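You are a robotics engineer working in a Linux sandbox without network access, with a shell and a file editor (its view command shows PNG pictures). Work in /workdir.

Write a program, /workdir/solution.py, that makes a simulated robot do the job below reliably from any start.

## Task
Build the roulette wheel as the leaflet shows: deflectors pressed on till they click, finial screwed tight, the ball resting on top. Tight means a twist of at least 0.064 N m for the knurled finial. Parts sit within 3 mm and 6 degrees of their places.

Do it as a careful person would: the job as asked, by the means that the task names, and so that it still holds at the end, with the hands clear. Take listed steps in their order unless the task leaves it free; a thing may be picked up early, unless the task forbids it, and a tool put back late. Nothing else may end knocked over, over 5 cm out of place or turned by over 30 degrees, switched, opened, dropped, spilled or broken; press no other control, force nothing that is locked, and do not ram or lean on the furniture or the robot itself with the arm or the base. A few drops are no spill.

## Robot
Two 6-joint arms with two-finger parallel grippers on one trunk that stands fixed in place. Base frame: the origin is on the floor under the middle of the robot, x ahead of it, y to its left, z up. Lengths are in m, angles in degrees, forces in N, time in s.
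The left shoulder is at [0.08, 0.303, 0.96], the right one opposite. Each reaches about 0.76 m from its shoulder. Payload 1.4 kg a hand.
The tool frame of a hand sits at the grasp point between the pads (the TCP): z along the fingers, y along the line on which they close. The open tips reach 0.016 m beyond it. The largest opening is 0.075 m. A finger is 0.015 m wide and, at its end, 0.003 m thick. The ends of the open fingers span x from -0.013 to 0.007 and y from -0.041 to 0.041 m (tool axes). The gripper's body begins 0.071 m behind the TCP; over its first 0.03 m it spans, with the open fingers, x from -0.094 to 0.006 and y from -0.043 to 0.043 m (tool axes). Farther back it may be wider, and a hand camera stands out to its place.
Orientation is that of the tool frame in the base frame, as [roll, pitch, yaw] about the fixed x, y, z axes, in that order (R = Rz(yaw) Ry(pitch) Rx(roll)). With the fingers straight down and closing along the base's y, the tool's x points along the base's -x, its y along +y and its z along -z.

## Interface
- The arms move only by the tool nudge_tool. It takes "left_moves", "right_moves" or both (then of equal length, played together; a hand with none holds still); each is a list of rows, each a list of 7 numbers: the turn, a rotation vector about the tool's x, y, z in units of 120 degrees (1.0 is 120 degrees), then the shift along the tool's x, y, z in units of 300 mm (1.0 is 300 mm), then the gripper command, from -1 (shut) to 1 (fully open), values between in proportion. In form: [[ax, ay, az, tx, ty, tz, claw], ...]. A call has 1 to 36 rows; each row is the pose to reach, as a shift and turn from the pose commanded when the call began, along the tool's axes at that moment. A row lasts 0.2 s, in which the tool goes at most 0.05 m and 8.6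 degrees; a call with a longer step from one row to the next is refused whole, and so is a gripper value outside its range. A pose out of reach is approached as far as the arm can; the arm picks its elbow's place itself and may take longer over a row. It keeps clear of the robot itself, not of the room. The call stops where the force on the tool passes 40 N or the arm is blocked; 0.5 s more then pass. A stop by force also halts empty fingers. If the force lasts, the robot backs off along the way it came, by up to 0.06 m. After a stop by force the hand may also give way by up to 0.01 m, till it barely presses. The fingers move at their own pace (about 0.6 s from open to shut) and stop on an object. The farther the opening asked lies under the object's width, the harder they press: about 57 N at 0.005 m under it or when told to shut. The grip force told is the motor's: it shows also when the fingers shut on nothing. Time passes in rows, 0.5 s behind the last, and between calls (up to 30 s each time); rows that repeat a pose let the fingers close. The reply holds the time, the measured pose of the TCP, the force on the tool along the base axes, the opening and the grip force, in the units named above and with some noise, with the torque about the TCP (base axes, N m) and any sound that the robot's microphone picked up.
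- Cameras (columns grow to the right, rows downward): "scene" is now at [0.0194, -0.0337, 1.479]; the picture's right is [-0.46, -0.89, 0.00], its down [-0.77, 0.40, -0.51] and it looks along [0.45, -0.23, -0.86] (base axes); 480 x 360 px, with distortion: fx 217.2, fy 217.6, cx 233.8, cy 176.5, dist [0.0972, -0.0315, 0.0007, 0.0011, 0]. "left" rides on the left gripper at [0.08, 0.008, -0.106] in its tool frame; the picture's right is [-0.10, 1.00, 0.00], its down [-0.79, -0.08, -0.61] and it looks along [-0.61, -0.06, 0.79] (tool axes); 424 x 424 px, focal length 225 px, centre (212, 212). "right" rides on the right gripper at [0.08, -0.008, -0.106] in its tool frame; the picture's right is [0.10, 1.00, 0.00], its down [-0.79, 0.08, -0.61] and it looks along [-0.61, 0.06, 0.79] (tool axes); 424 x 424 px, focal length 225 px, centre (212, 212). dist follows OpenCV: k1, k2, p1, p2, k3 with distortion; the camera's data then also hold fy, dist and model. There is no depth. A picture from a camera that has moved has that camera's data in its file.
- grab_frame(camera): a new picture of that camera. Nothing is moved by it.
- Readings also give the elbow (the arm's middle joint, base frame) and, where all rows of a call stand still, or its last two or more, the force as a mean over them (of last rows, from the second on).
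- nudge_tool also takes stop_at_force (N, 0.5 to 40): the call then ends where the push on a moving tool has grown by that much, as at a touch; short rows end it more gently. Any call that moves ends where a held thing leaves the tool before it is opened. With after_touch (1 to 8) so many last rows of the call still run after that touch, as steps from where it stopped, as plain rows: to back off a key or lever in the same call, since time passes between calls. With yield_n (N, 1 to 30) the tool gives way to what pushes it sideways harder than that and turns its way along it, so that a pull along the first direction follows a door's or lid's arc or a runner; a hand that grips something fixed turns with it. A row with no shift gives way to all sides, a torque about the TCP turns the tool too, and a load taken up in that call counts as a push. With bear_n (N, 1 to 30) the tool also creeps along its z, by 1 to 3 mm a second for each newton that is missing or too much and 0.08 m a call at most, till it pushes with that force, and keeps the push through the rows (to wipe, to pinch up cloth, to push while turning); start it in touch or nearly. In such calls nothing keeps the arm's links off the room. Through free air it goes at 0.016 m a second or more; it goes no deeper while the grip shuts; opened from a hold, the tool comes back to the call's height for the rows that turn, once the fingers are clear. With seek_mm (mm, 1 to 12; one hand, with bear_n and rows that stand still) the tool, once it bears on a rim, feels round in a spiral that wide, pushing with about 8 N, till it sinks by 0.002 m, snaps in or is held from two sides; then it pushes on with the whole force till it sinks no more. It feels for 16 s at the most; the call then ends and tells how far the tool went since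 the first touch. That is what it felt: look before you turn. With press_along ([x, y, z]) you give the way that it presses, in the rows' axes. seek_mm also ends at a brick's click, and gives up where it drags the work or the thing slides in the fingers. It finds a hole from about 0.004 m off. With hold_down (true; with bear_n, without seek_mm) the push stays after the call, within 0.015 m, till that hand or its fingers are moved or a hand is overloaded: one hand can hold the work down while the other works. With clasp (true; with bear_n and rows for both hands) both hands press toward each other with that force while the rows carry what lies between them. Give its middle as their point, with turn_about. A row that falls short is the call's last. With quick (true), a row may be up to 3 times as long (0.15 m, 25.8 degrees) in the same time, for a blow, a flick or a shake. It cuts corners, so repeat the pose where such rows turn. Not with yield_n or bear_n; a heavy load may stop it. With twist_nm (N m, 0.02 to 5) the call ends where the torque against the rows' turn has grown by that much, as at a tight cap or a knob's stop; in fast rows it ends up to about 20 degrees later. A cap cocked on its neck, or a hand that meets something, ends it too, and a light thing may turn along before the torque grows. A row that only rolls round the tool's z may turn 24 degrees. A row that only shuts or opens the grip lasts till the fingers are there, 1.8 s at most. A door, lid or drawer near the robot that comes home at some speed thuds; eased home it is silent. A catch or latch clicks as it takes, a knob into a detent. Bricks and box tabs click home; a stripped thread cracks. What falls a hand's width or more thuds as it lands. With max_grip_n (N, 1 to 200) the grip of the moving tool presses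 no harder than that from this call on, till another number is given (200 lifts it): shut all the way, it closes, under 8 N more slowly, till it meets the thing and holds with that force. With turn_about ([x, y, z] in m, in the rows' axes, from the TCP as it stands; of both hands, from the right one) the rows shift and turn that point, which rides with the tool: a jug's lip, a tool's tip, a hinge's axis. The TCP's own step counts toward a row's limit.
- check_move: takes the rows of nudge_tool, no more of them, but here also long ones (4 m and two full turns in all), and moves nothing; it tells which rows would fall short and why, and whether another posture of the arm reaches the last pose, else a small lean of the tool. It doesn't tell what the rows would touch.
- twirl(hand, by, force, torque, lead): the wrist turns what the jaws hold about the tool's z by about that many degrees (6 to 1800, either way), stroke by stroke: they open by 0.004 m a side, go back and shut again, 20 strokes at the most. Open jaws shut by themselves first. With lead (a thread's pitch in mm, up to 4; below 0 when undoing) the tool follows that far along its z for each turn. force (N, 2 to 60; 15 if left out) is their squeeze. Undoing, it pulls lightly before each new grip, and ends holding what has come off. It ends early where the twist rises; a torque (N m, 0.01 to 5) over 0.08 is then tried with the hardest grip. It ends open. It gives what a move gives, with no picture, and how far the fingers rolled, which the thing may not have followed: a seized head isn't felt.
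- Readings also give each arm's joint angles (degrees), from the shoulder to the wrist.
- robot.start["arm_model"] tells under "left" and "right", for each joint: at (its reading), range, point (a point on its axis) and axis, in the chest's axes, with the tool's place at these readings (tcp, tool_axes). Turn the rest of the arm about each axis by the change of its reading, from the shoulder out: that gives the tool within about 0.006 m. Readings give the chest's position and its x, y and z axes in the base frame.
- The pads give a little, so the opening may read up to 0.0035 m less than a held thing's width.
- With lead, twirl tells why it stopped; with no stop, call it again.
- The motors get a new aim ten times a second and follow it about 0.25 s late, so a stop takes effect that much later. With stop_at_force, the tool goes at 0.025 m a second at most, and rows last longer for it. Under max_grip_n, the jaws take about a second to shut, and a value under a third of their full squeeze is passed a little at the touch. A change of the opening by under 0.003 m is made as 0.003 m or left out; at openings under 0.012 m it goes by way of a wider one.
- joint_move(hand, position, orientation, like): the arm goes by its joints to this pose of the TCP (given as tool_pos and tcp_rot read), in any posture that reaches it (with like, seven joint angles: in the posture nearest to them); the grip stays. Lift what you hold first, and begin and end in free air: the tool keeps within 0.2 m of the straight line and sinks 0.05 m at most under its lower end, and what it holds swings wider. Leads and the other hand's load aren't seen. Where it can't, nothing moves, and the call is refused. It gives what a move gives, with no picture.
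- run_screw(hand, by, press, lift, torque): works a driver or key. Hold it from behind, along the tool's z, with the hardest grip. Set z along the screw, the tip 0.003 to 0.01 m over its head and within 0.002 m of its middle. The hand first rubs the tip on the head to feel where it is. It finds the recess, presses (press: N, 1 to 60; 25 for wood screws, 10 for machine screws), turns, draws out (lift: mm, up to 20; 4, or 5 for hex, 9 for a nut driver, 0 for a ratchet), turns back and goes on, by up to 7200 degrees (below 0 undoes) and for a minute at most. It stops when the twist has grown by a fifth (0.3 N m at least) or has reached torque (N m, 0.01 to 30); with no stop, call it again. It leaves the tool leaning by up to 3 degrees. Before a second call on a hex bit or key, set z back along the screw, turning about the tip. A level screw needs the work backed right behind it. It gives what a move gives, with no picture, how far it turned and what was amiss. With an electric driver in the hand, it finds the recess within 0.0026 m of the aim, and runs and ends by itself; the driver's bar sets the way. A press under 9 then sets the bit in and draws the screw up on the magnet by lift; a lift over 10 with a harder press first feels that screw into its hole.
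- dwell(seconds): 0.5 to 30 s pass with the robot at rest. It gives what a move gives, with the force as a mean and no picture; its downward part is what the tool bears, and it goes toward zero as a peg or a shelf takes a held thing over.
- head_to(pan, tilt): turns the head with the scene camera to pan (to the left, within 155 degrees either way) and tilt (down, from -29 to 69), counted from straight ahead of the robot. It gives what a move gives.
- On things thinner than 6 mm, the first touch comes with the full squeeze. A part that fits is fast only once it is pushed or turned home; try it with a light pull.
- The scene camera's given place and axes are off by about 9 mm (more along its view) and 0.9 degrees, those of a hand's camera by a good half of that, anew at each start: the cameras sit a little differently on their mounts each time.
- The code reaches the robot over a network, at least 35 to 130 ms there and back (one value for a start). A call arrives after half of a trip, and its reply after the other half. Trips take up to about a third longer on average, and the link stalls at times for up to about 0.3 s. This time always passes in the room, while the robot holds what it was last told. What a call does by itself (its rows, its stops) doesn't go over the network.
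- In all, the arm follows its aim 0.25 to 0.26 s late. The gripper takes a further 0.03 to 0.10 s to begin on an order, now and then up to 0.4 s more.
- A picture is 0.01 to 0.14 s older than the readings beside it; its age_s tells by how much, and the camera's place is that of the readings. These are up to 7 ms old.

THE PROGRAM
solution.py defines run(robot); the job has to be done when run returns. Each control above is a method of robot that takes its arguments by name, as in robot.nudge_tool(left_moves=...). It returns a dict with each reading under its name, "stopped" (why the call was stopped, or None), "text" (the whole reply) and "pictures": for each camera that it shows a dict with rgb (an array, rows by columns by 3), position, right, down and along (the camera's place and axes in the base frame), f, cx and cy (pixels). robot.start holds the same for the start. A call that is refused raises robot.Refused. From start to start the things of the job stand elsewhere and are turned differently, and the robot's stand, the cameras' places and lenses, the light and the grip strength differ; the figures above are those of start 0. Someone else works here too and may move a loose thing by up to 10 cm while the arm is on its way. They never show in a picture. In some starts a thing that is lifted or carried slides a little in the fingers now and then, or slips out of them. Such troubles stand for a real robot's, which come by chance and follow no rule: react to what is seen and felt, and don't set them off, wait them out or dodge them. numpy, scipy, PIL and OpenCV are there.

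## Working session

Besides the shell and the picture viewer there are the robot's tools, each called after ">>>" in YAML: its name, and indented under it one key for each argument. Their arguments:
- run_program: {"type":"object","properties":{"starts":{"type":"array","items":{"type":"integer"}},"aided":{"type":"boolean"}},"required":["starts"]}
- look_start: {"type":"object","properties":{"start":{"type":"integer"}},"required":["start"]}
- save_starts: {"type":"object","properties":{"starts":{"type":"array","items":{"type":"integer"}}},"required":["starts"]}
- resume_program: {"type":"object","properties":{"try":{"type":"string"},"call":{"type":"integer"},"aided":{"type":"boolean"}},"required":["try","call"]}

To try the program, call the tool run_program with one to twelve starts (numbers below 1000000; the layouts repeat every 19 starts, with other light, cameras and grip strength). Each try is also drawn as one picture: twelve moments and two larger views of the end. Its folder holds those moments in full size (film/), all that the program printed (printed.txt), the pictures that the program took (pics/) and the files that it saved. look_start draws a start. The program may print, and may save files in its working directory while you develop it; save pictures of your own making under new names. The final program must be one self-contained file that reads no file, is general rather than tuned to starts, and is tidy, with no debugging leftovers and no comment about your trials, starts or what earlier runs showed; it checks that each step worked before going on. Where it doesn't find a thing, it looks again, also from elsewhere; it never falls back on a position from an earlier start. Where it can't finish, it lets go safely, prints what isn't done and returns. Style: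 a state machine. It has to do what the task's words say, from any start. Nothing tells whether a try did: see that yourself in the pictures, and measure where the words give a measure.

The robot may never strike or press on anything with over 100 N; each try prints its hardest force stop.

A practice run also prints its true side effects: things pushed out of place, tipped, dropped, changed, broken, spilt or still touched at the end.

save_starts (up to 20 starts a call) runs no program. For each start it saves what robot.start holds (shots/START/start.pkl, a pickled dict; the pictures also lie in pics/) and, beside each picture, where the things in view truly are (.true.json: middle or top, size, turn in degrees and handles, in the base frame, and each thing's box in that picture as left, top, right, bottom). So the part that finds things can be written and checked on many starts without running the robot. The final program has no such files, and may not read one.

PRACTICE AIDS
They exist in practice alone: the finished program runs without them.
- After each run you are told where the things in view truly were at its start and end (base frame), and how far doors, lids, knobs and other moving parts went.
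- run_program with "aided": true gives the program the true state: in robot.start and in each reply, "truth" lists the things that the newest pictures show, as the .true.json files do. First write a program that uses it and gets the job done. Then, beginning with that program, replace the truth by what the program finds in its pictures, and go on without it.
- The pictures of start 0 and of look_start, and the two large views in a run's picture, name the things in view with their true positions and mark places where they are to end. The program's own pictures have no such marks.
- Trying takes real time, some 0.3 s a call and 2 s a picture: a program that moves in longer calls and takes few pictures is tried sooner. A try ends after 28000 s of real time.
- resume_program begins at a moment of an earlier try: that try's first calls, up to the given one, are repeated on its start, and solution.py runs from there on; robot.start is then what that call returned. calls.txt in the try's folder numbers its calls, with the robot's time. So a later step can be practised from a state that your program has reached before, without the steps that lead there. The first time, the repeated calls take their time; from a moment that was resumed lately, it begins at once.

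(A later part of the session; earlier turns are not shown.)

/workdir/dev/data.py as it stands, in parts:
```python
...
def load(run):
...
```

View /workdir/pics/sheet0.png

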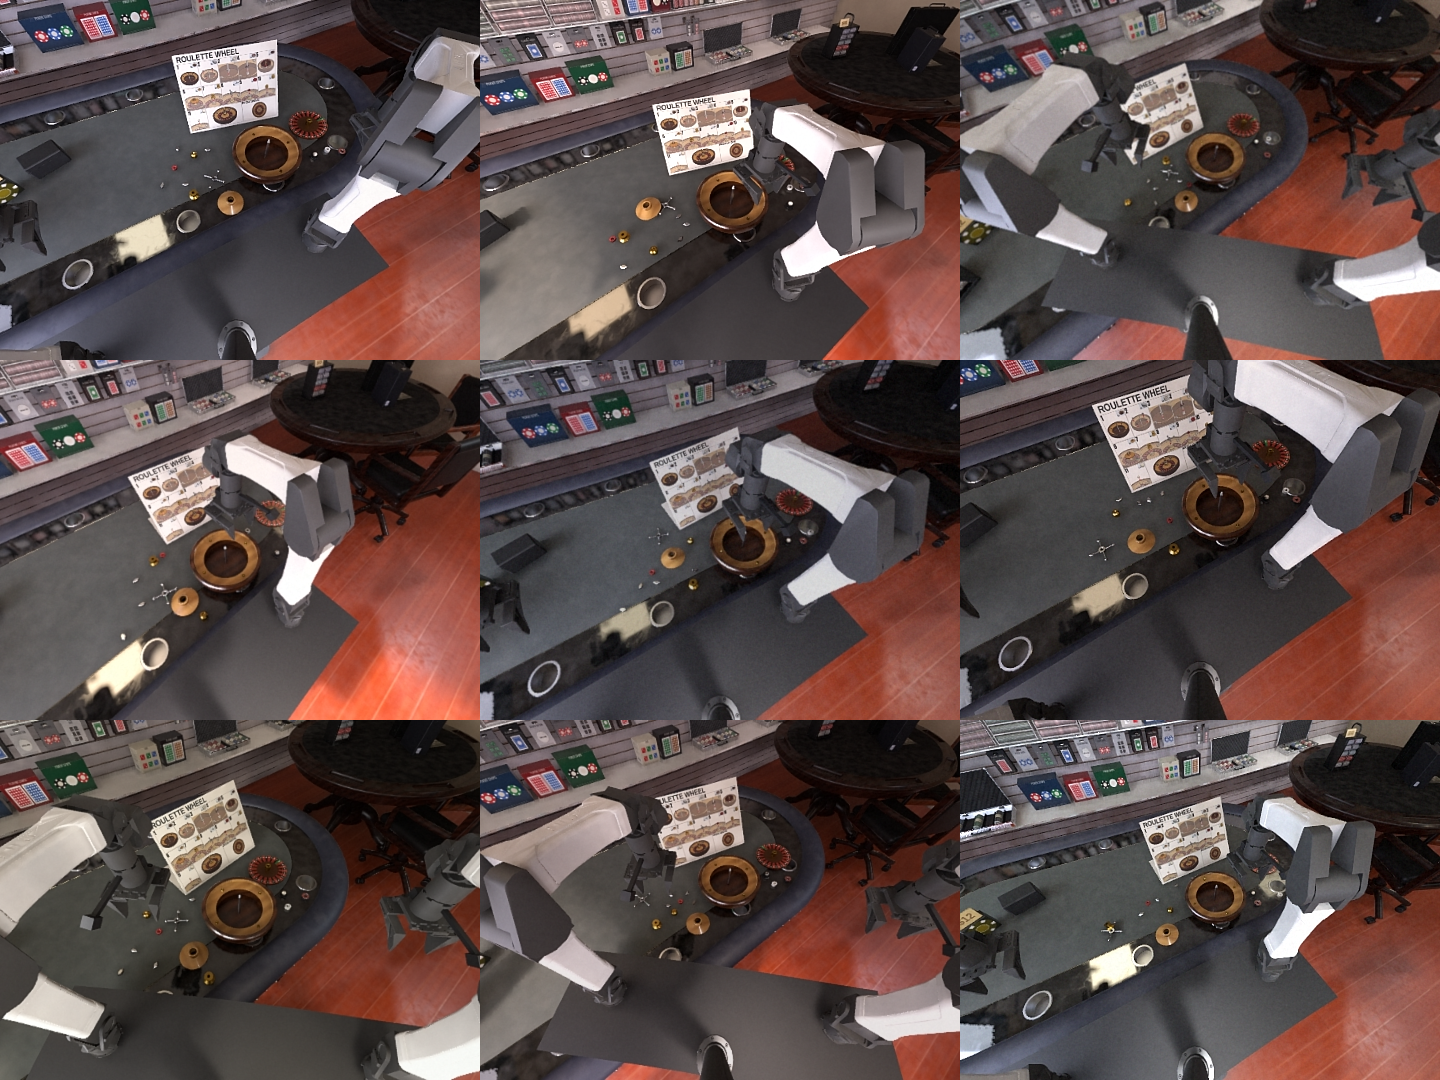

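View /workdir/pics/parts.png

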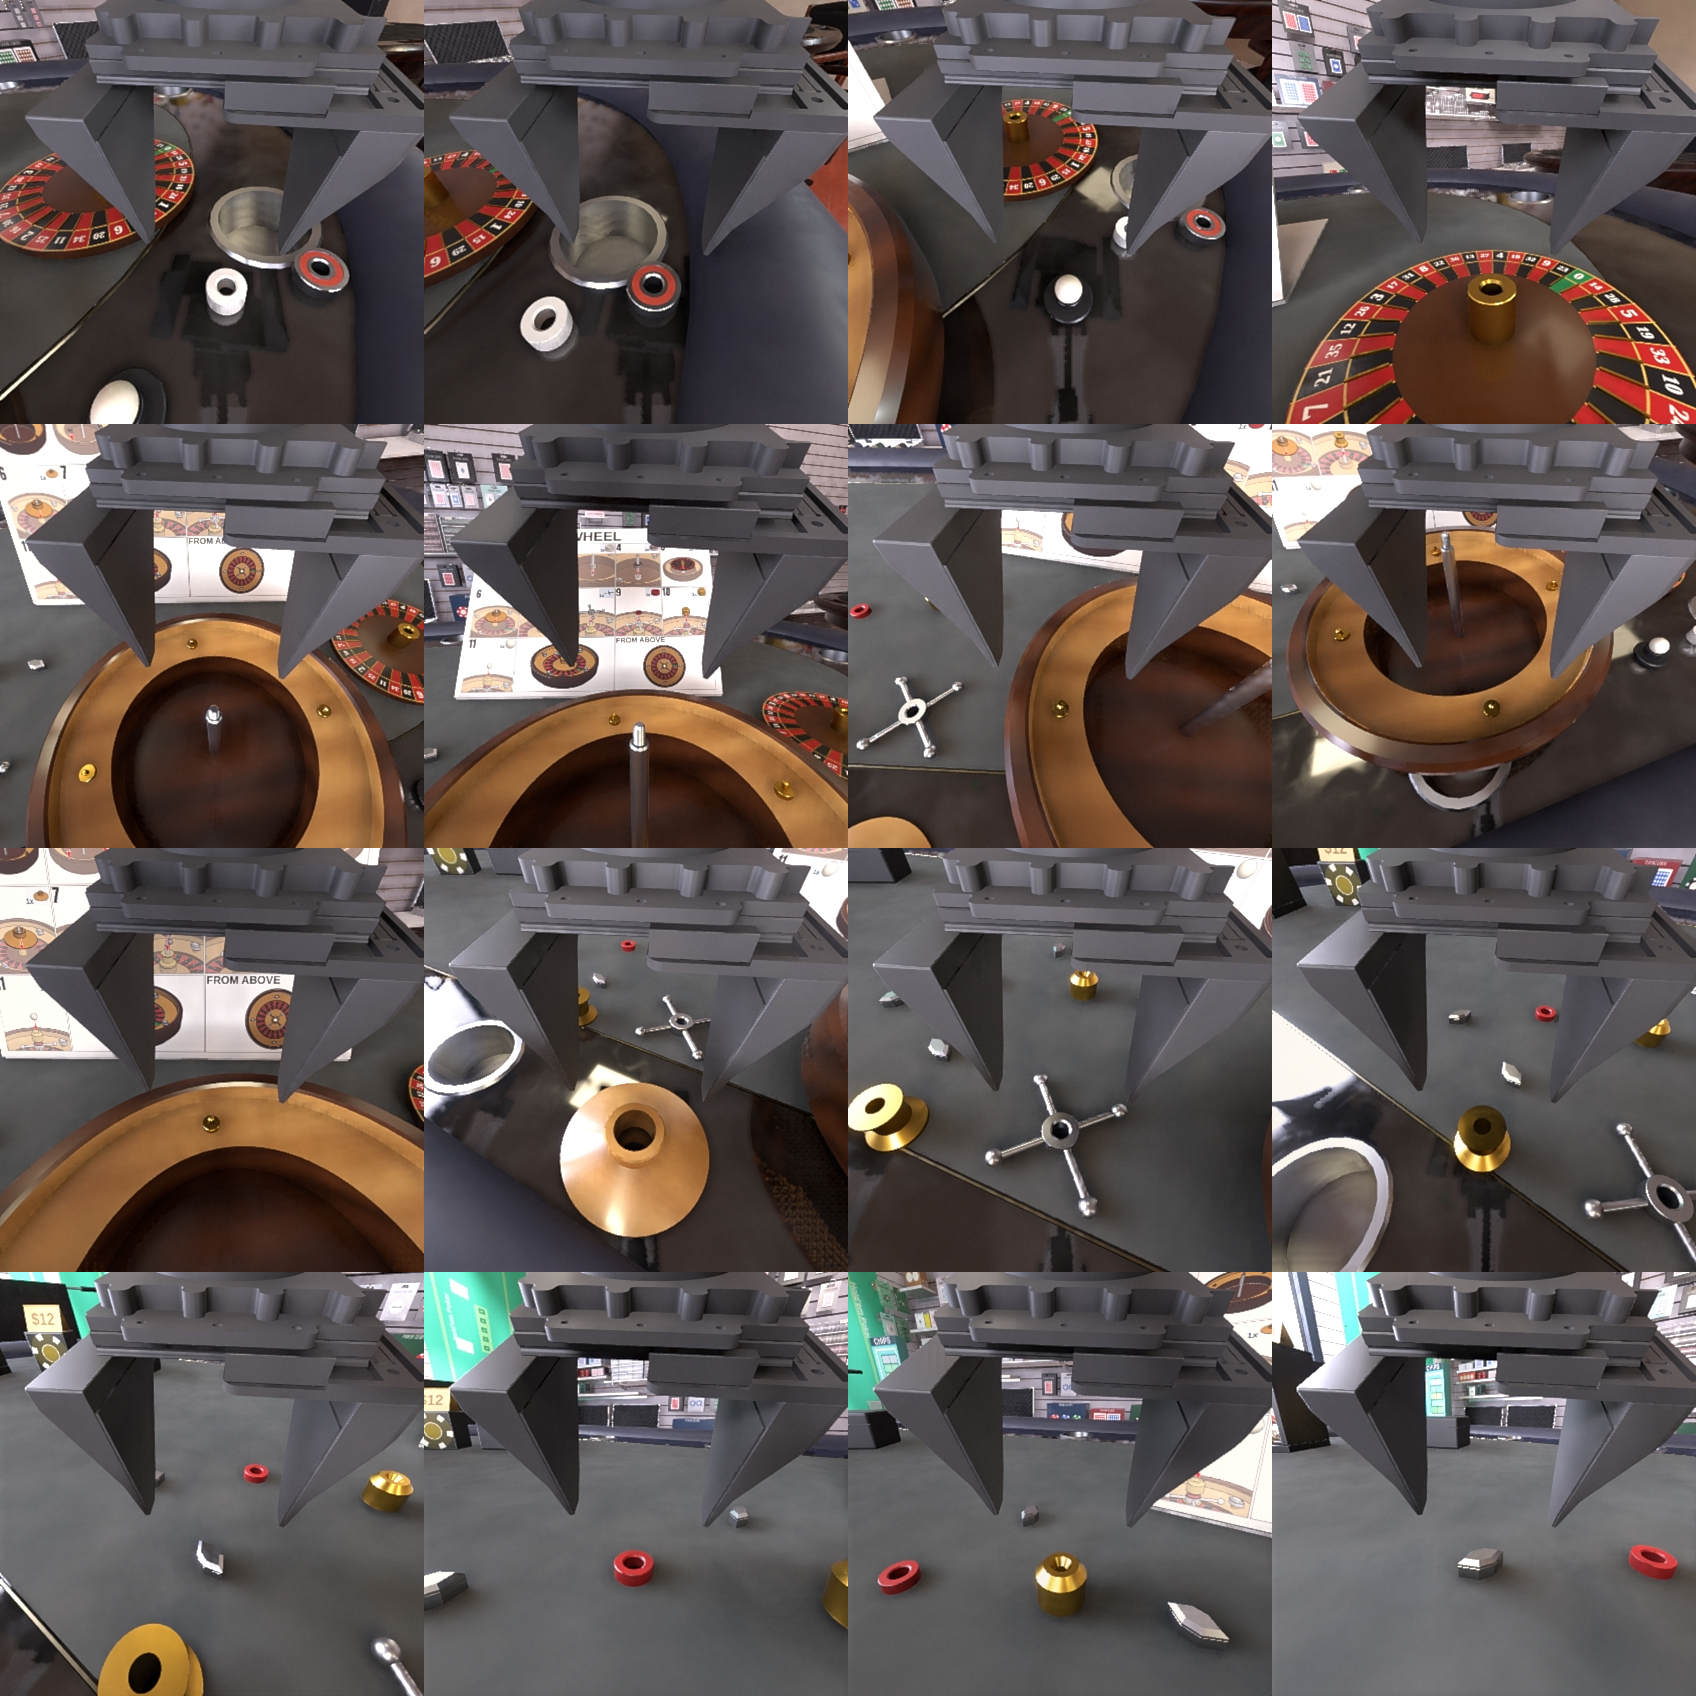

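View /workdir/pics/leaf.png

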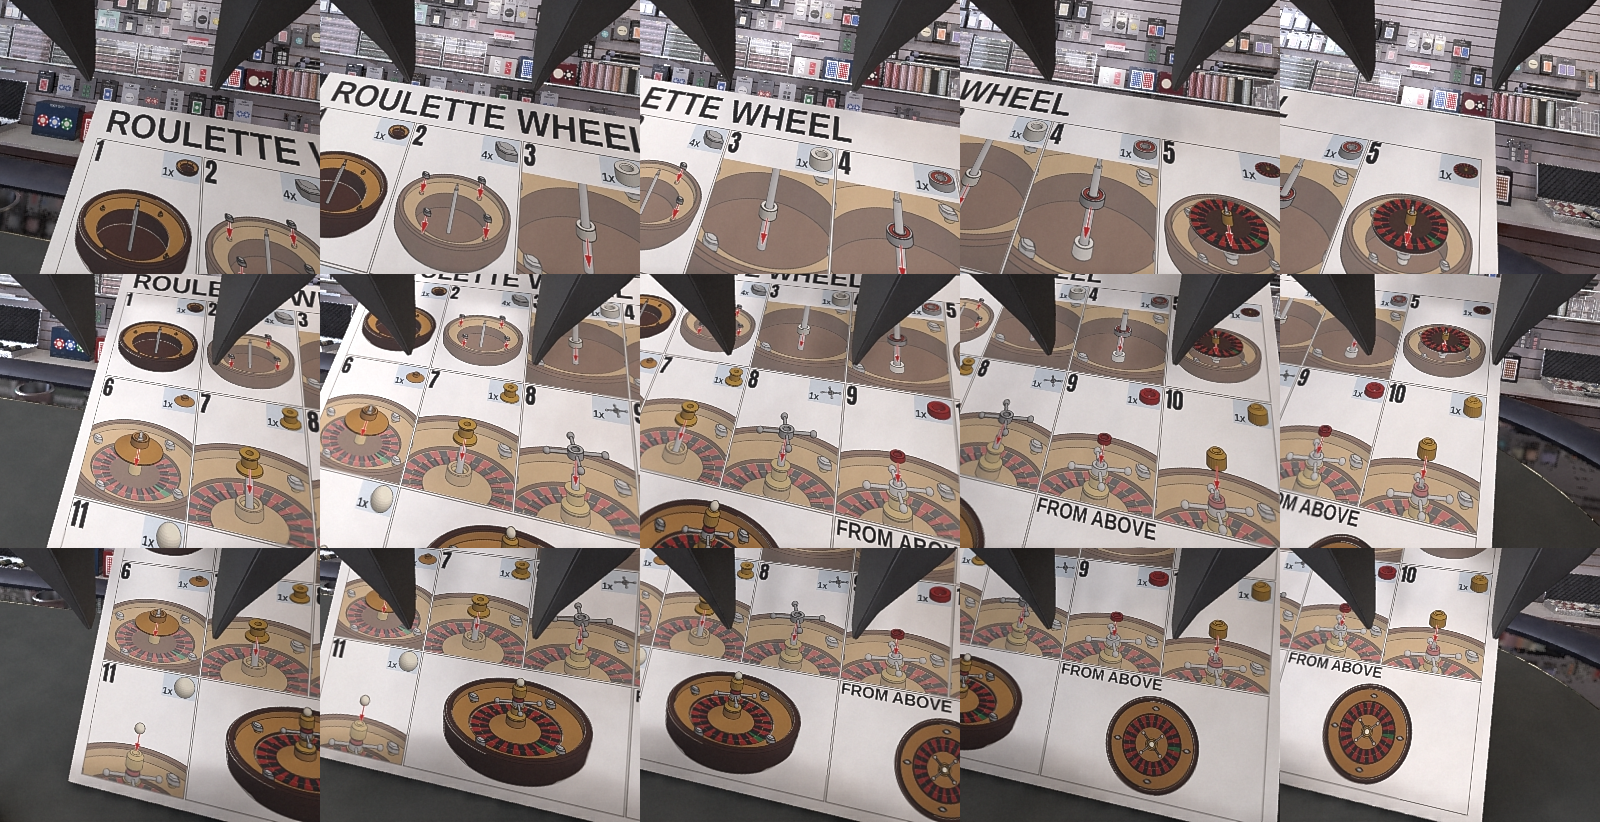

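```bash
mkdir -p /workdir/src; cd /workdir/src; cat > a_math.py <<'EOF'
"""Builds the roulette wheel of the leaflet.

Lengths are in metres and angles in radians.  A pose is a 4 x 4 matrix; "true" poses are those in
the table's frame, as the cameras measure them, "read" poses those that the motors report.
"""
import math
from dataclasses import dataclass, field

import cv2
import numpy as np
from scipy.spatial import ConvexHull
from scipy.spatial.transform import Rotation

MM = 1e-3
DEG = math.pi / 180
TABLE = 0.735
UP = np.array([0.0, 0.0, 1.0])


# ------------------------------------------------------------------------------------ geometry

def norm(v):
    return np.linalg.norm(v, axis=-1)


def unit(v):
    return v / (norm(v)[..., None] + 1e-12)


def dot(a, b):
    return (a * b).sum(-1)


def wrap(angle, period=2 * math.pi):
    return (angle + period / 2) % period - period / 2


def heading(v):
    return np.arctan2(v[..., 1], v[..., 0])


def level(angle):
    """The horizontal unit vector with this heading."""
    return np.stack([np.cos(angle), np.sin(angle), np.zeros_like(angle, float)], -1)


def rot(vector):
    vector = np.array(vector, float)
    return Rotation.from_rotvec(vector.reshape(-1, 3)).as_matrix().reshape(*vector.shape, 3)


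def rotvec(R):
    return Rotation.from_matrix(R.reshape(-1, 3, 3).copy()).as_rotvec().reshape(R.shape[:-1])


def pose(p=(0, 0, 0), R=np.eye(3)):
    p = np.asarray(p, float)
    T = np.zeros(np.broadcast_shapes(p.shape[:-1], R.shape[:-2]) + (4, 4))
    T[..., :3, :3], T[..., :3, 3], T[..., 3, 3] = R, p, 1
    return T


def pos(T):
    return T[..., :3, 3]


def axes(T):
    return T[..., :3, :3]


def inv(T):
    R = np.swapaxes(axes(T), -1, -2)
    return pose(-(R @ T[..., :3, 3:])[..., 0], R)


def apply(T, points):
    return points @ np.swapaxes(axes(T), -1, -2) + T[..., None, :3, 3]


def moved(T, step):
    """T shifted by step[:3] and turned about its own origin by step[3:], in the outer axes."""
    step = np.asarray(step, float)
    return pose(pos(T) + step[..., :3], rot(step[..., 3:]) @ axes(T))


def gap(A, B):
    """The step that takes pose B to pose A."""
    return np.concatenate([pos(A) - pos(B), rotvec(axes(A) @ np.swapaxes(axes(B), -1, -2))], -1)


def raised(T, height):
    return pose(pos(T) + np.multiply.outer(height, UP), axes(T))


def upright(p, yaw=0.0):
    return pose(p, rot(np.multiply.outer(yaw, UP)))


def tilt_of(T):
    return math.acos(np.clip(T[2, 2], -1, 1))


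def hand_axes(yaw, pitch):
    """Fingers down, then tipped by pitch towards the heading yaw; the camera is on the other side."""
    yaw, pitch = np.broadcast_arrays(np.asarray(yaw, float), np.asarray(pitch, float))
    y = level(yaw + math.pi / 2)
    z = np.sin(pitch)[..., None] * level(yaw) - np.cos(pitch)[..., None] * UP
    return np.stack([np.cross(y, z), y, z], -1)


def spread(shift, turn):
    return np.repeat([shift, turn], 3).astype(float)


# ---------------------------------------------------------------------------------- kinematics

class Chain:
    """One arm's six joints: swing, shoulder, elbow, wrist pitch, wrist yaw and roll."""
    SHOULDER, UPPER, FORE, ELBOW_BEND, WRIST = 0.02, 0.264, 0.2523, 13.77 * DEG, 0.0741
    TOOL = np.array([0.044, 0.0, 0.1663])
    LOW = np.array([-140, -88, 17, -88, -88, -118]) * DEG
    HIGH = np.array([140, 118, 175, 88, 88, 118]) * DEG
    MASSES = np.array([1.4, 1.0, 0.8, 0.9])

    def __init__(self, base):
        self.base = np.asarray(base, float)

    def frames(self, q):
        """The tool's pose, a point on each joint's axis, and the axes."""
        out, side = level(q[..., 0]), level(q[..., 0] + math.pi / 2)

        def along(angle):
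            return np.sin(angle)[..., None] * out + np.cos(angle)[..., None] * UP

        shoulder = self.base + self.SHOULDER * out
        elbow = shoulder + self.UPPER * along(q[..., 1])
        wrist = elbow + self.FORE * along(q[..., 1] + q[..., 2] - self.ELBOW_BEND)
        link = along(q[..., 1:4].sum(-1))
        centre = wrist + self.WRIST * link
        hinge = np.cross(link, side)
        z = np.cos(q[..., 4:5]) * link + np.sin(q[..., 4:5]) * side
        x = -np.cos(q[..., 5:]) * hinge - np.sin(q[..., 5:]) * np.cross(z, hinge)
        R = np.stack([x, np.cross(z, x), z], -1)
        points = np.stack([self.base + 0 * out, shoulder, elbow, wrist, centre, centre], -2)
        joints = np.stack([UP + 0 * out, side, side, side, hinge, z], -2)
        return pose(centre + R @ self.TOOL, R), points, joints

    def forward(self, q):
        return self.frames(q)[0]

    def jacobian(self, q):
        T, points, joints = self.frames(q)
        return np.hstack([np.cross(joints, pos(T) - points), joints]).T

    def weight_torques(self, q):
        T, p, joints = self.frames(q)
        centres = [(p[1] + p[2]) / 2, (p[2] + p[3]) / 2, p[4], (2 * p[4] + pos(T)) / 3]
        torques = np.zeros(6)
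        for centre, mass, last in zip(centres, self.MASSES, (2, 3, 4, 6)):
            torques[:last] -= 9.81 * mass * dot(np.cross(centre - p, UP), joints)[:last]
        return torques

    def inverse(self, T):
        """Joint angles with the elbow up; out of reach, the elbow's angle leaves its range."""
        x, z = T[..., :3, 0], T[..., :3, 2]
        centre = pos(T) - axes(T) @ self.TOOL - self.base
        swing = heading(centre)
        out, side = level(swing), level(swing + math.pi / 2)
        lean = np.arctan2(dot(z, out), z[..., 2]) % (2 * math.pi)
        r = dot(centre, out) - self.SHOULDER - self.WRIST * np.sin(lean)
        h = centre[..., 2] - self.WRIST * np.cos(lean)
        cosine = (r * r + h * h - self.UPPER ** 2 - self.FORE ** 2) / (2 * self.UPPER * self.FORE)
        bend = np.arccos(np.clip(cosine, -1, 1))
        shoulder = np.arctan2(r, h) - np.arctan2(self.FORE * np.sin(bend),
                                                 self.UPPER + self.FORE * np.cos(bend))
        elbow = bend + self.ELBOW_BEND - np.maximum(cosine - 1, 0)
        hinge = unit(np.cross(z, side))
        roll = np.arctan2(-dot(x, np.cross(z, hinge)), -dot(x, hinge))
        yaw = np.arcsin(np.clip(dot(z, side), -1, 1))
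        return np.stack([swing, shoulder, elbow, lean - shoulder - elbow, yaw, roll], -1)

    def slack(self, q):
        """How far the joints are from the ends of their ranges."""
        return np.minimum(q - self.LOW, self.HIGH - q).min(-1)
EOF
cat > /workdir/dev/t5.py <<'EOF'
exec(open('/workdir/src/a_math.py').read())
import pickle
np.set_printoptions(linewidth=200,suppress=True,precision=2)
def rpy(v): return Rotation.from_euler('xyz',v,degrees=True).as_matrix()
for run in ('008_start0','008_start2','008_start5','008_start8'):
    st,log=pickle.load(open(f'/workdir/runs/{run}/log.pkl','rb'))
    prev={}
    L=[]
    for l in log:
        if l[0]!='go': continue
        side=l[1]; r=l[4]; ch=Chain([0.06,0.3 if side=='left' else -0.3,0.96])
        T=pose(r[side+'_tool_pos'],rpy(r[side+'_tcp_rot'])); q=ch.inverse(T); qc=ch.inverse(pose(l[2],l[3]))
        qr=np.array(r[side+'_joint angles'])[[0,1,3,4,5,6]]
        if side in prev: L.append((side,qc-q,qc-prev[side],q,qr,gap(ch.forward(q),T)))
        prev[side]=qc
    print(run)
    for l in L[:14]: print(l[0],'lag',l[1]/DEG,'move',np.round(l[2]/DEG),'q-qr',l[3]/DEG-l[4],np.abs(l[5]).max().round(6))
EOF
python3 /workdir/dev/t5.py
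```

```text
008_start0
right lag [-0.18 -0.31  0.32  0.02  0.29  0.36] move [-31.  -1.   3.  -3.  23.  44.] q-qr [  0.04  -0.02   0.01  -0.05 -51.48   0.12] 0.0
right lag [-0.34  0.19 -0.18  0.32  0.43 -0.41] move [  -4.    8.   -9.    5.    7. -117.] q-qr [ -0.01   0.03  -0.01   0.02 -38.4   -0.02] 0.0
right lag [ 0.21  0.46 -0.56  0.39 -0.02  0.37] move [ 15.  17. -41.  17. -12. 102.] q-qr [  0.01   0.03   0.02  -0.04 -61.4   -0.03] 0.0
right lag [ 0.33 -0.23  0.02 -0.01 -0.29 -0.19] move [ 13. -56.  67. -33. -12. -57.] q-qr [  0.01   0.05  -0.    -0.01 -84.81   0.03] 0.0
right lag [-0.34  0.23 -0.45  0.36  0.11 -0.33] move [-46.  40. -33.  13.  20. -21.] q-qr [  0.03   0.02  -0.1    0.05 -45.79  -0.08] 0.0
right lag [ 0.04 -0.3   0.04  0.38  0.08 -0.2 ] move [ 25. -43.  50. -17.   9. -23.] q-qr [  0.08   0.01   0.06  -0.03 -27.81   0.1 ] 0.0
right lag [ 0.18  0.26 -0.25  0.28 -0.29 -0.15] move [ -0.  48. -60.  38. -19. -21.] q-qr [ -0.02  -0.01  -0.08   0.01 -64.32  -0.  ] 0.0
right lag [ 0.23 -0.11  0.15 -0.19 -0.25  0.19] move [ -3. -37.  34. -42. -13.  78.] q-qr [  0.    -0.04  -0.02   0.05 -89.89   0.08] 0.0
right lag [ 0.41 -0.11 -0.06  0.51  0.23  0.58] move [ 26.  -2.  -2.  26.  -4. 102.] q-qr [  0.02  -0.12   0.08  -0.08 -98.8   -0.02] 0.0
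right lag [-0.3   0.77 -0.64  0.3   0.38  0.11] move [-35.  30. -10.   2.  16.   4.] q-qr [ -0.04  -0.06  -0.05  -0.02 -67.    -0.02] 0.0
right lag [ 0.22 -0.06  0.02 -0.16 -0.2  -0.63] move [  9.  21. -32.  13. -14. -96.] q-qr [  0.03  -0.03  -0.01  -0.03 -93.52   0.01] 0.0
right lag [ 0.21 -0.5   0.41 -0.33 -0.1   0.17] move [  9. -45.  54. -58.  -8.   9.] q-qr [  -0.02   -0.04    0.01   -0.01 -110.17   -0.03] 0.0
right lag [ 0.2   0.26 -0.09  0.06  0.28 -0.46] move [ 0.  6. -4. 24. 12. -4.] q-qr [ -0.02  -0.06   0.01   0.01 -86.85   0.06] 0.0
right lag [ 0.16  0.04 -0.16  0.17 -0.03  0.35] move [ 14.  14. -28.  26. -15. 104.] q-qr [   0.01   -0.03   -0.06    0.03 -116.57   -0.01] 0.0
008_start2
right lag [-0.19 -0.47  0.54 -0.51  0.63 -0.36] move [-10. -15.  34. -32.   7. -13.] q-qr [   0.01   -0.09    0.09    0.07 -156.69    0.09] 0.0
right lag [-0.3   0.39 -0.57  0.6   0.62 -0.21] move [-16.  -2. -11.   5.  39. -68.] q-qr [  0.07  -0.05  -0.03  -0.01 -77.8   -0.02] 0.0
right lag [-0.05  0.3  -0.1   0.09 -0.3   0.22] move [-10.  20. -21.  -1.  -2.   0.] q-qr [  0.03  -0.06  -0.02   0.02 -79.78  -0.04] 0.0
right lag [ 0.22 -0.04 -0.67  0.57 -0.34 -0.14] move [ 16. -17.  28.  -9. -14.  -3.] q-qr [  -0.05   -0.04    0.02   -0.06 -108.37    0.04] 0.0
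right lag [-0.25  0.41 -0.63  0.4   0.33 -0.1 ] move [-10.  16. -20.   2.   4. -25.] q-qr [  -0.02    0.02   -0.05    0.09 -101.22   -0.05] 0.0
right lag [ 0.06 -0.4   0.31 -0.08  0.15 -0.24] move [ 19. -22.  22.   0.   6. -10.] q-qr [  0.01  -0.05   0.04   0.03 -88.02   0.01] 0.0
right lag [-0.23 -0.04  0.16 -0.26  0.33 -0.18] move [-32. -16.  15.  -4.  10.   1.] q-qr [  0.03  -0.04  -0.06   0.05 -69.26   0.04] 0.0
right lag [-0.11  0.44 -0.72  0.35 -0.07 -0.06] move [-15.  18. -30.  46.  14. -55.] q-qr [ -0.04  -0.05   0.06  -0.04 -39.97   0.02] 0.0
right lag [-0.03  0.86 -0.9   0.44 -0.31  0.03] move [ 33.  25. -31.  -9. -30.  20.] q-qr [  0.     0.04  -0.     0.08 -99.92  -0.03] 0.0
right lag [ 0.12 -0.09  0.73 -0.41  0.19  0.3 ] move [14.  3. -4.  6.  5.  9.] q-qr [ -0.08  -0.04   0.02   0.05 -90.97  -0.03] 0.0
right lag [ 0.07 -0.16 -0.02 -0.39  0.1   0.29] move [-27. -11.  23. -30.  24.  13.] q-qr [ -0.01   0.01  -0.02   0.04 -42.4   -0.01] 0.0
right lag [ 0.1   0.16  0.2  -0.05 -0.21 -0.11] move [ 27.  19. -35.  29. -41.  86.] q-qr [  -0.     -0.18    0.29   -0.18 -123.34    0.02] 0.0
right lag [-0.15  0.27 -0.14  0.3  -0.31  0.32] move [ -8.  10. -10.   6.  -9.   9.] q-qr [   0.08    0.06   -0.08    0.07 -141.08    0.03] 0.0
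right lag [ 0.2  -0.65  0.51 -0.07  0.23  0.07] move [  8. -40.  54. -11.   7.  31.] q-qr [  -0.03   -0.     -0.05    0.   -128.62   -0.02] 0.0
008_start5
right lag [ 0.26 -0.3   0.35  0.13  0.32  0.29] move [ 25. -19.  21.  13.  -6. 112.] q-qr [   0.05   -0.04   -0.01    0.13 -114.41    0.1 ] 0.0
right lag [-0.12  0.12 -0.12 -0.2   0.12  0.46] move [-28.   1.  -9.  -9.   1.  25.] q-qr [  -0.03    0.06    0.01    0.09 -111.41   -0.  ] 0.0
right lag [-0.05  0.42 -0.57  0.37  0.17 -0.04] move [-36.  16. -12.  10.  26. -64.] q-qr [ -0.     0.05  -0.03   0.11 -58.57  -0.04] 0.0
right lag [ 0.09 -0.35  0.6  -0.49 -0.29  0.25] move [  7.  -2.  17. -11.  -5.  48.] q-qr [ -0.    -0.03   0.01   0.08 -67.39  -0.03] 0.0
right lag [ 0.14  0.66 -0.91  0.47  0.2  -0.41] move [ 15.  22. -37.  11.   2. -75.] q-qr [ -0.06   0.02  -0.08   0.07 -64.54  -0.09] 0.0
right lag [ 0.1  -0.01 -0.08  0.26 -0.19  0.09] move [ 13. -23.  19.   5. -34.  46.] q-qr [   0.03   -0.08    0.07    0.01 -131.41   -0.  ] 0.0
right lag [-0.3   0.22 -0.11  0.36  0.37 -0.41] move [ -15.  -25.   34.  -35.   45. -104.] q-qr [  0.04  -0.02  -0.03  -0.05 -42.22   0.05] 0.0
right lag [ 0.21  0.58 -0.57  0.31 -0.39  0.47] move [  5.  38. -46.  32. -21.   7.] q-qr [ -0.02  -0.03  -0.07   0.08 -81.98  -0.02] 0.0
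right lag [-0.15  0.44 -0.23  0.26  0.35 -0.29] move [-46.   2.   7.  -1.  25. -61.] q-qr [  0.04  -0.02   0.05  -0.04 -32.56  -0.  ] 0.0
right lag [-0.02  0.74 -0.84  0.64 -0.37  0.35] move [ 45.  -6.  -3.   7. -20.   6.] q-qr [  0.01  -0.03  -0.    -0.05 -70.38   0.03] 0.0
right lag [-0.22 -0.28  0.39 -0.49 -0.26  0.32] move [ -5. -23.  44. -60.   3.  54.] q-qr [  0.02  -0.11   0.02   0.05 -63.73  -0.05] 0.0
right lag [ 0.04 -0.02  0.08 -0.12  0.28  0.27] move [ 24.  23. -36.  48. -30. 142.] q-qr [   0.01   -0.04    0.04    0.03 -125.56   -0.02] 0.0
right lag [-0.13  0.31 -0.3   0.18  0.22 -0.21] move [ -54.    1.   -9.    1.   49. -173.] q-qr [  0.01  -0.06   0.03  -0.06 -27.98   0.02] 0.0
right lag [ 0.08  0.45 -0.5   0.36 -0.55  0.34] move [ 29.   3.  -2.  -4. -27.  62.] q-qr [ -0.03  -0.01  -0.04  -0.04 -80.79   0.01] 0.0
008_start8
right lag [ 0.18  0.75 -1.02  0.65  0.38  0.43] move [  4.  33. -50.  30.   3.   1.] q-qr [  -0.06   -0.04    0.      0.01 -120.65   -0.03] 0.0
right lag [-0.06 -0.71  0.59 -0.19  0.42 -0.46] move [  2. -38.  38. -15.  21. -15.] q-qr [  0.02   0.    -0.01   0.06 -79.14  -0.08] 0.0
right lag [ 0.16  0.58 -0.83  0.64  0.21 -0.32] move [  2.  27. -21.  -2.   9. -91.] q-qr [ -0.02  -0.09   0.04  -0.11 -61.37  -0.06] 0.0
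right lag [ 0.17  0.39 -0.06 -0.12 -0.62 -0.24] move [ 10.  34. -39.  11. -24. -37.] q-qr [   0.02    0.     -0.02   -0.01 -108.61   -0.01] 0.0
right lag [ 0.1  -0.41  0.41  0.04 -0.44  0.25] move [ 15. -39.  60. -31. -16. 112.] q-qr [   0.     -0.09    0.03   -0.04 -140.96   -0.01] 0.0
right lag [-0.1   0.7  -0.65  0.29  0.25 -0.46] move [-46.  19. -39.  25.  24. -45.] q-qr [ -0.04  -0.    -0.09   0.04 -93.4    0.04] 0.0
right lag [ 0.09 -0.46  0.38  0.13 -0.48 -0.2 ] move [ 44. -25.  31.  -2.  -9. -23.] q-qr [  -0.      0.05   -0.03   -0.01 -109.55   -0.02] 0.0
right lag [-0.06  0.7  -0.84  0.57  0.16 -0.23] move [-59.   9. -20.  12.  15. -13.] q-qr [ -0.08   0.01  -0.01   0.02 -81.33   0.  ] 0.0
right lag [-0.08  0.15 -0.26  0.15 -0.24  0.04] move [ 55. -27.  40. -10. -42. 113.] q-qr [  -0.08   -0.02   -0.02    0.01 -164.     -0.12] 0.0
right lag [-0.27  0.18 -0.29  0.12  0.29 -0.25] move [ -9.   2.  -4. -22.  18. -49.] q-qr [  -0.08   -0.09   -0.01    0.06 -128.56   -0.02] 0.0
right lag [-0.35  0.09 -0.13  0.02  0.33  0.18] move [-17.  11.  -8.  17.  -3.  55.] q-qr [   0.03    0.03   -0.01    0.   -135.21   -0.02] 0.0
right lag [ 0.2   0.27 -0.29  0.28 -0.46  0.43] move [ 30.  11. -18.   6.  -1.  28.] q-qr [   0.03   -0.01   -0.01    0.05 -136.39    0.07] 0.0
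right lag [-0.12  0.38 -0.19  0.15  0.17 -0.14] move [-11.   9.  -7.   6.  16. -11.] q-qr [  -0.05   -0.03    0.02    0.   -106.33   -0.06] 0.0
right lag [-0.21 -0.22  0.16 -0.09  0.3  -0.2 ] move [-10. -13.  17. -31.   6. -68.] q-qr [  0.02  -0.03  -0.01   0.04 -95.21  -0.  ] 0.0
```

```bash
cd /workdir; cat dev/e4.py | head -40; python3 - <<'EOF'
import cv2,glob,numpy as np
F=sorted(glob.glob('/workdir/runs/007_start1/pics/*left.png'))[1:7]
print(F)
cv2.imwrite('/workdir/pics/z.png',np.vstack([np.hstack([cv2.imread(f)[::-1,::-1] for f in F[k*3:k*3+3]]) for k in range(len(F)//3)]))
EOF
cat shots/0/pics/000_scene.true.json | head -40; python3 - <<'EOF'
import re,numpy as np
txt=open('/workdir/layouts.txt').read().split('--- ')[1:]
P={}
for t in txt:
    L=[re.match(r'\s+(.+?)\s+\[(.+?)\] \[.+?\] yaw (\S+)',l) for l in t.split('\n')[1:] if l.strip()]
    L=[(m[1],np.array(eval(m[2])),float(m[3])) for m in L]
    b=L[0]; a=np.radians(b[2]); R=np.array([[np.cos(a),np.sin(a)],[-np.sin(a),np.cos(a)]])
    for n,p,y in L[1:]: P.setdefault(n,[]).append(R@(p-b[1])[:2])
for n,p in P.items(): print(n,np.min(p,0).round(3),np.max(p,0).round(3),len(p))
EOF
```

```text
def run(robot):
    log=[]
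    A=Arm(robot,'right',log); L=Arm(robot,'left',log)
    A.go([0.33,-0.16,0.95],down(0))
    L.go([0.33,0.25,1.03],down(-45,20))
    L.go([0.33,0.06,1.03],down(-90,35),hold=1); L.snap()
    A.go([0.33,-0.08,0.95],down(0),hold=1); L.snap(); robot.grab_frame(camera='scene')
    A.go([0.33,-0.08,0.95],down(0),grip=-1,hold=3); L.snap(); A.snap()
    L.go([0.33,0.0,1.0],down(-90,35),hold=1); L.snap()
    L.go([0.33,0.06,1.03],down(-90,35),hold=1)
    A.go([0.33,-0.16,0.95],down(-80),hold=1); L.snap(); A.snap()
    A.go([0.33,-0.16,0.95],down(-80),grip=0,hold=3); L.snap();A.snap()
    A.go([0.33,-0.14,0.95],down(90),hold=1); L.snap()
    A.go([0.33,-0.14,0.95],down(90),grip=-1,hold=3); L.snap()
    pickle.dump(log,open('log.pkl','wb'))
['/workdir/runs/007_start1/pics/005_left.png', '/workdir/runs/007_start1/pics/007_left.png', '/workdir/runs/007_start1/pics/010_left.png', '/workdir/runs/007_start1/pics/013_left.png', '/workdir/runs/007_start1/pics/017_left.png', '/workdir/runs/007_start1/pics/020_left.png']
{"time_s": 0.0, "things": [{"name": "roulette bowl", "centre": [0.434, -0.383, 0.797], "size": [0.278, 0.278, 0.124], "yaw": -90.0, "tilt": 0, "foot_top_z": [0.735, 0.859], "box": [232, 124, 302, 184]}, {"name": "white spacer", "centre": [0.35, -0.636, 0.741], "size": [0.022, 0.022, 0.012], "yaw": 166.0, "tilt": 0, "foot_top_z": [0.735, 0.747], "box": [324, 147, 331, 153]}, {"name": "ball bearing", "centre": [0.315, -0.682, 0.74], "size": [0.03, 0.03, 0.01], "yaw": -172.0, "tilt": 0, "foot_top_z": [0.735, 0.745], "box": [337, 148, 346, 155]}, {"name": "numbered wheel", "centre": [0.505, -0.65, 0.752], "size": [0.17, 0.17, 0.034], "yaw": -94.0, "tilt": 0, "foot_top_z": [0.735, 0.769], "box": [289, 110, 328, 140]}, {"name": "wooden cone", "centre": [0.319, -0.162, 0.749], "size":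 [0.098, 0.098, 0.028], "yaw": -94.0, "tilt": 0, "foot_top_z": [0.735, 0.763], "box": [217, 191, 243, 215]}, {"name": "brass turret", "centre": [0.41, -0.05, 0.747], "size": [0.036, 0.036, 0.025], "yaw": 104.0, "tilt": 0, "foot_top_z": [0.735, 0.76], "box": [190, 189, 199, 199]}, {"name": "cross handle", "centre": [0.44, -0.15, 0.74], "size": [0.071, 0.071, 0.011], "yaw": 177.0, "tilt": 0, "foot_top_z": [0.735, 0.746], "box": [204, 169, 225, 188]}, {"name": "red collar", "centre": [0.562, -0.026, 0.738], "size": [0.02, 0.02, 0.007], "yaw": -53.0, "tilt": 0, "foot_top_z": [0.735, 0.742]}, {"name": "roulette ball", "centre": [0.35, -0.57, 0.753], "size": [0.016, 0.016, 0.016], "yaw": -119.0, "tilt": 0, "foot_top_z": [0.745, 0.761]}, {"name": "knurled finial", "centre": [0.581, -0.119, 0.747], "size": [0.026, 0.026, 0.024], "yaw": -111.0, "tilt": 0, "foot_top_z": [0.735, 0.759], "box": [190, 151, 198, 158]}, {"name": "diamond deflector", "centre": [0.468, -0.038, 0.74], "size": [0.025, 0.012, 0.01], "yaw": 63.0, "tilt": 0, "foot_top_z": [0.735, 0.746]}, {"name": "diamond deflector", "centre": [0.504, 0.044, 0.74], "size": [0.025, 0.012, 0.01], "yaw": 151.0, "tilt": 0, "foot_top_z": [0.735, 0.746]}, {"name": "ball stand", "centre": [0.35, -0.57, 0.741], "size": [0.032, 0.032, 0.012], "yaw": -119.0, "tilt": 0, "foot_top_z": [0.735, 0.747], "box": [309, 153, 318, 160]}, {"name": "brown chip carrier", "centre": [0.556, 0.67, 0.87], "size": [0.166, 0.11, 0.271], "yaw": -60.0, "tilt": 0, "foot_top_z": [0.735, 1.006], "handles": [[0.556, 0.67, 1.0]]}]}white spacer [ 0.168 -0.17 ] [0.303 0.068] 18
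ball bearing [ 0.173 -0.166] [ 0.325 -0.056] 17
numbered wheel [0.244 0.013] [0.354 0.138] 19
wooden cone [-0.305 -0.138] [-0.214  0.148] 19
brass turret [-0.475 -0.127] [-0.182  0.196] 19
cross handle [-0.472  0.006] [-0.196  0.215] 19
red collar [-0.441 -0.028] [-0.173  0.202] 18
roulette ball [ 0.175 -0.151] [ 0.235 -0.041] 16
knurled finial [-0.431 -0.116] [-0.189  0.214] 19
diamond deflector [-0.507 -0.052] [-0.105  0.26 ] 68
ball stand [ 0.175 -0.151] [ 0.219 -0.041] 15
brown chip carrier [-1.065  0.058] [-1.041  0.188] 8
price card [-1.014  0.082] [-1.004  0.153] 4
roulette leaflet [-0.11   0.298] [0.101 0.339] 5
card case [-0.796  0.362] [-0.796  0.362] 1
```

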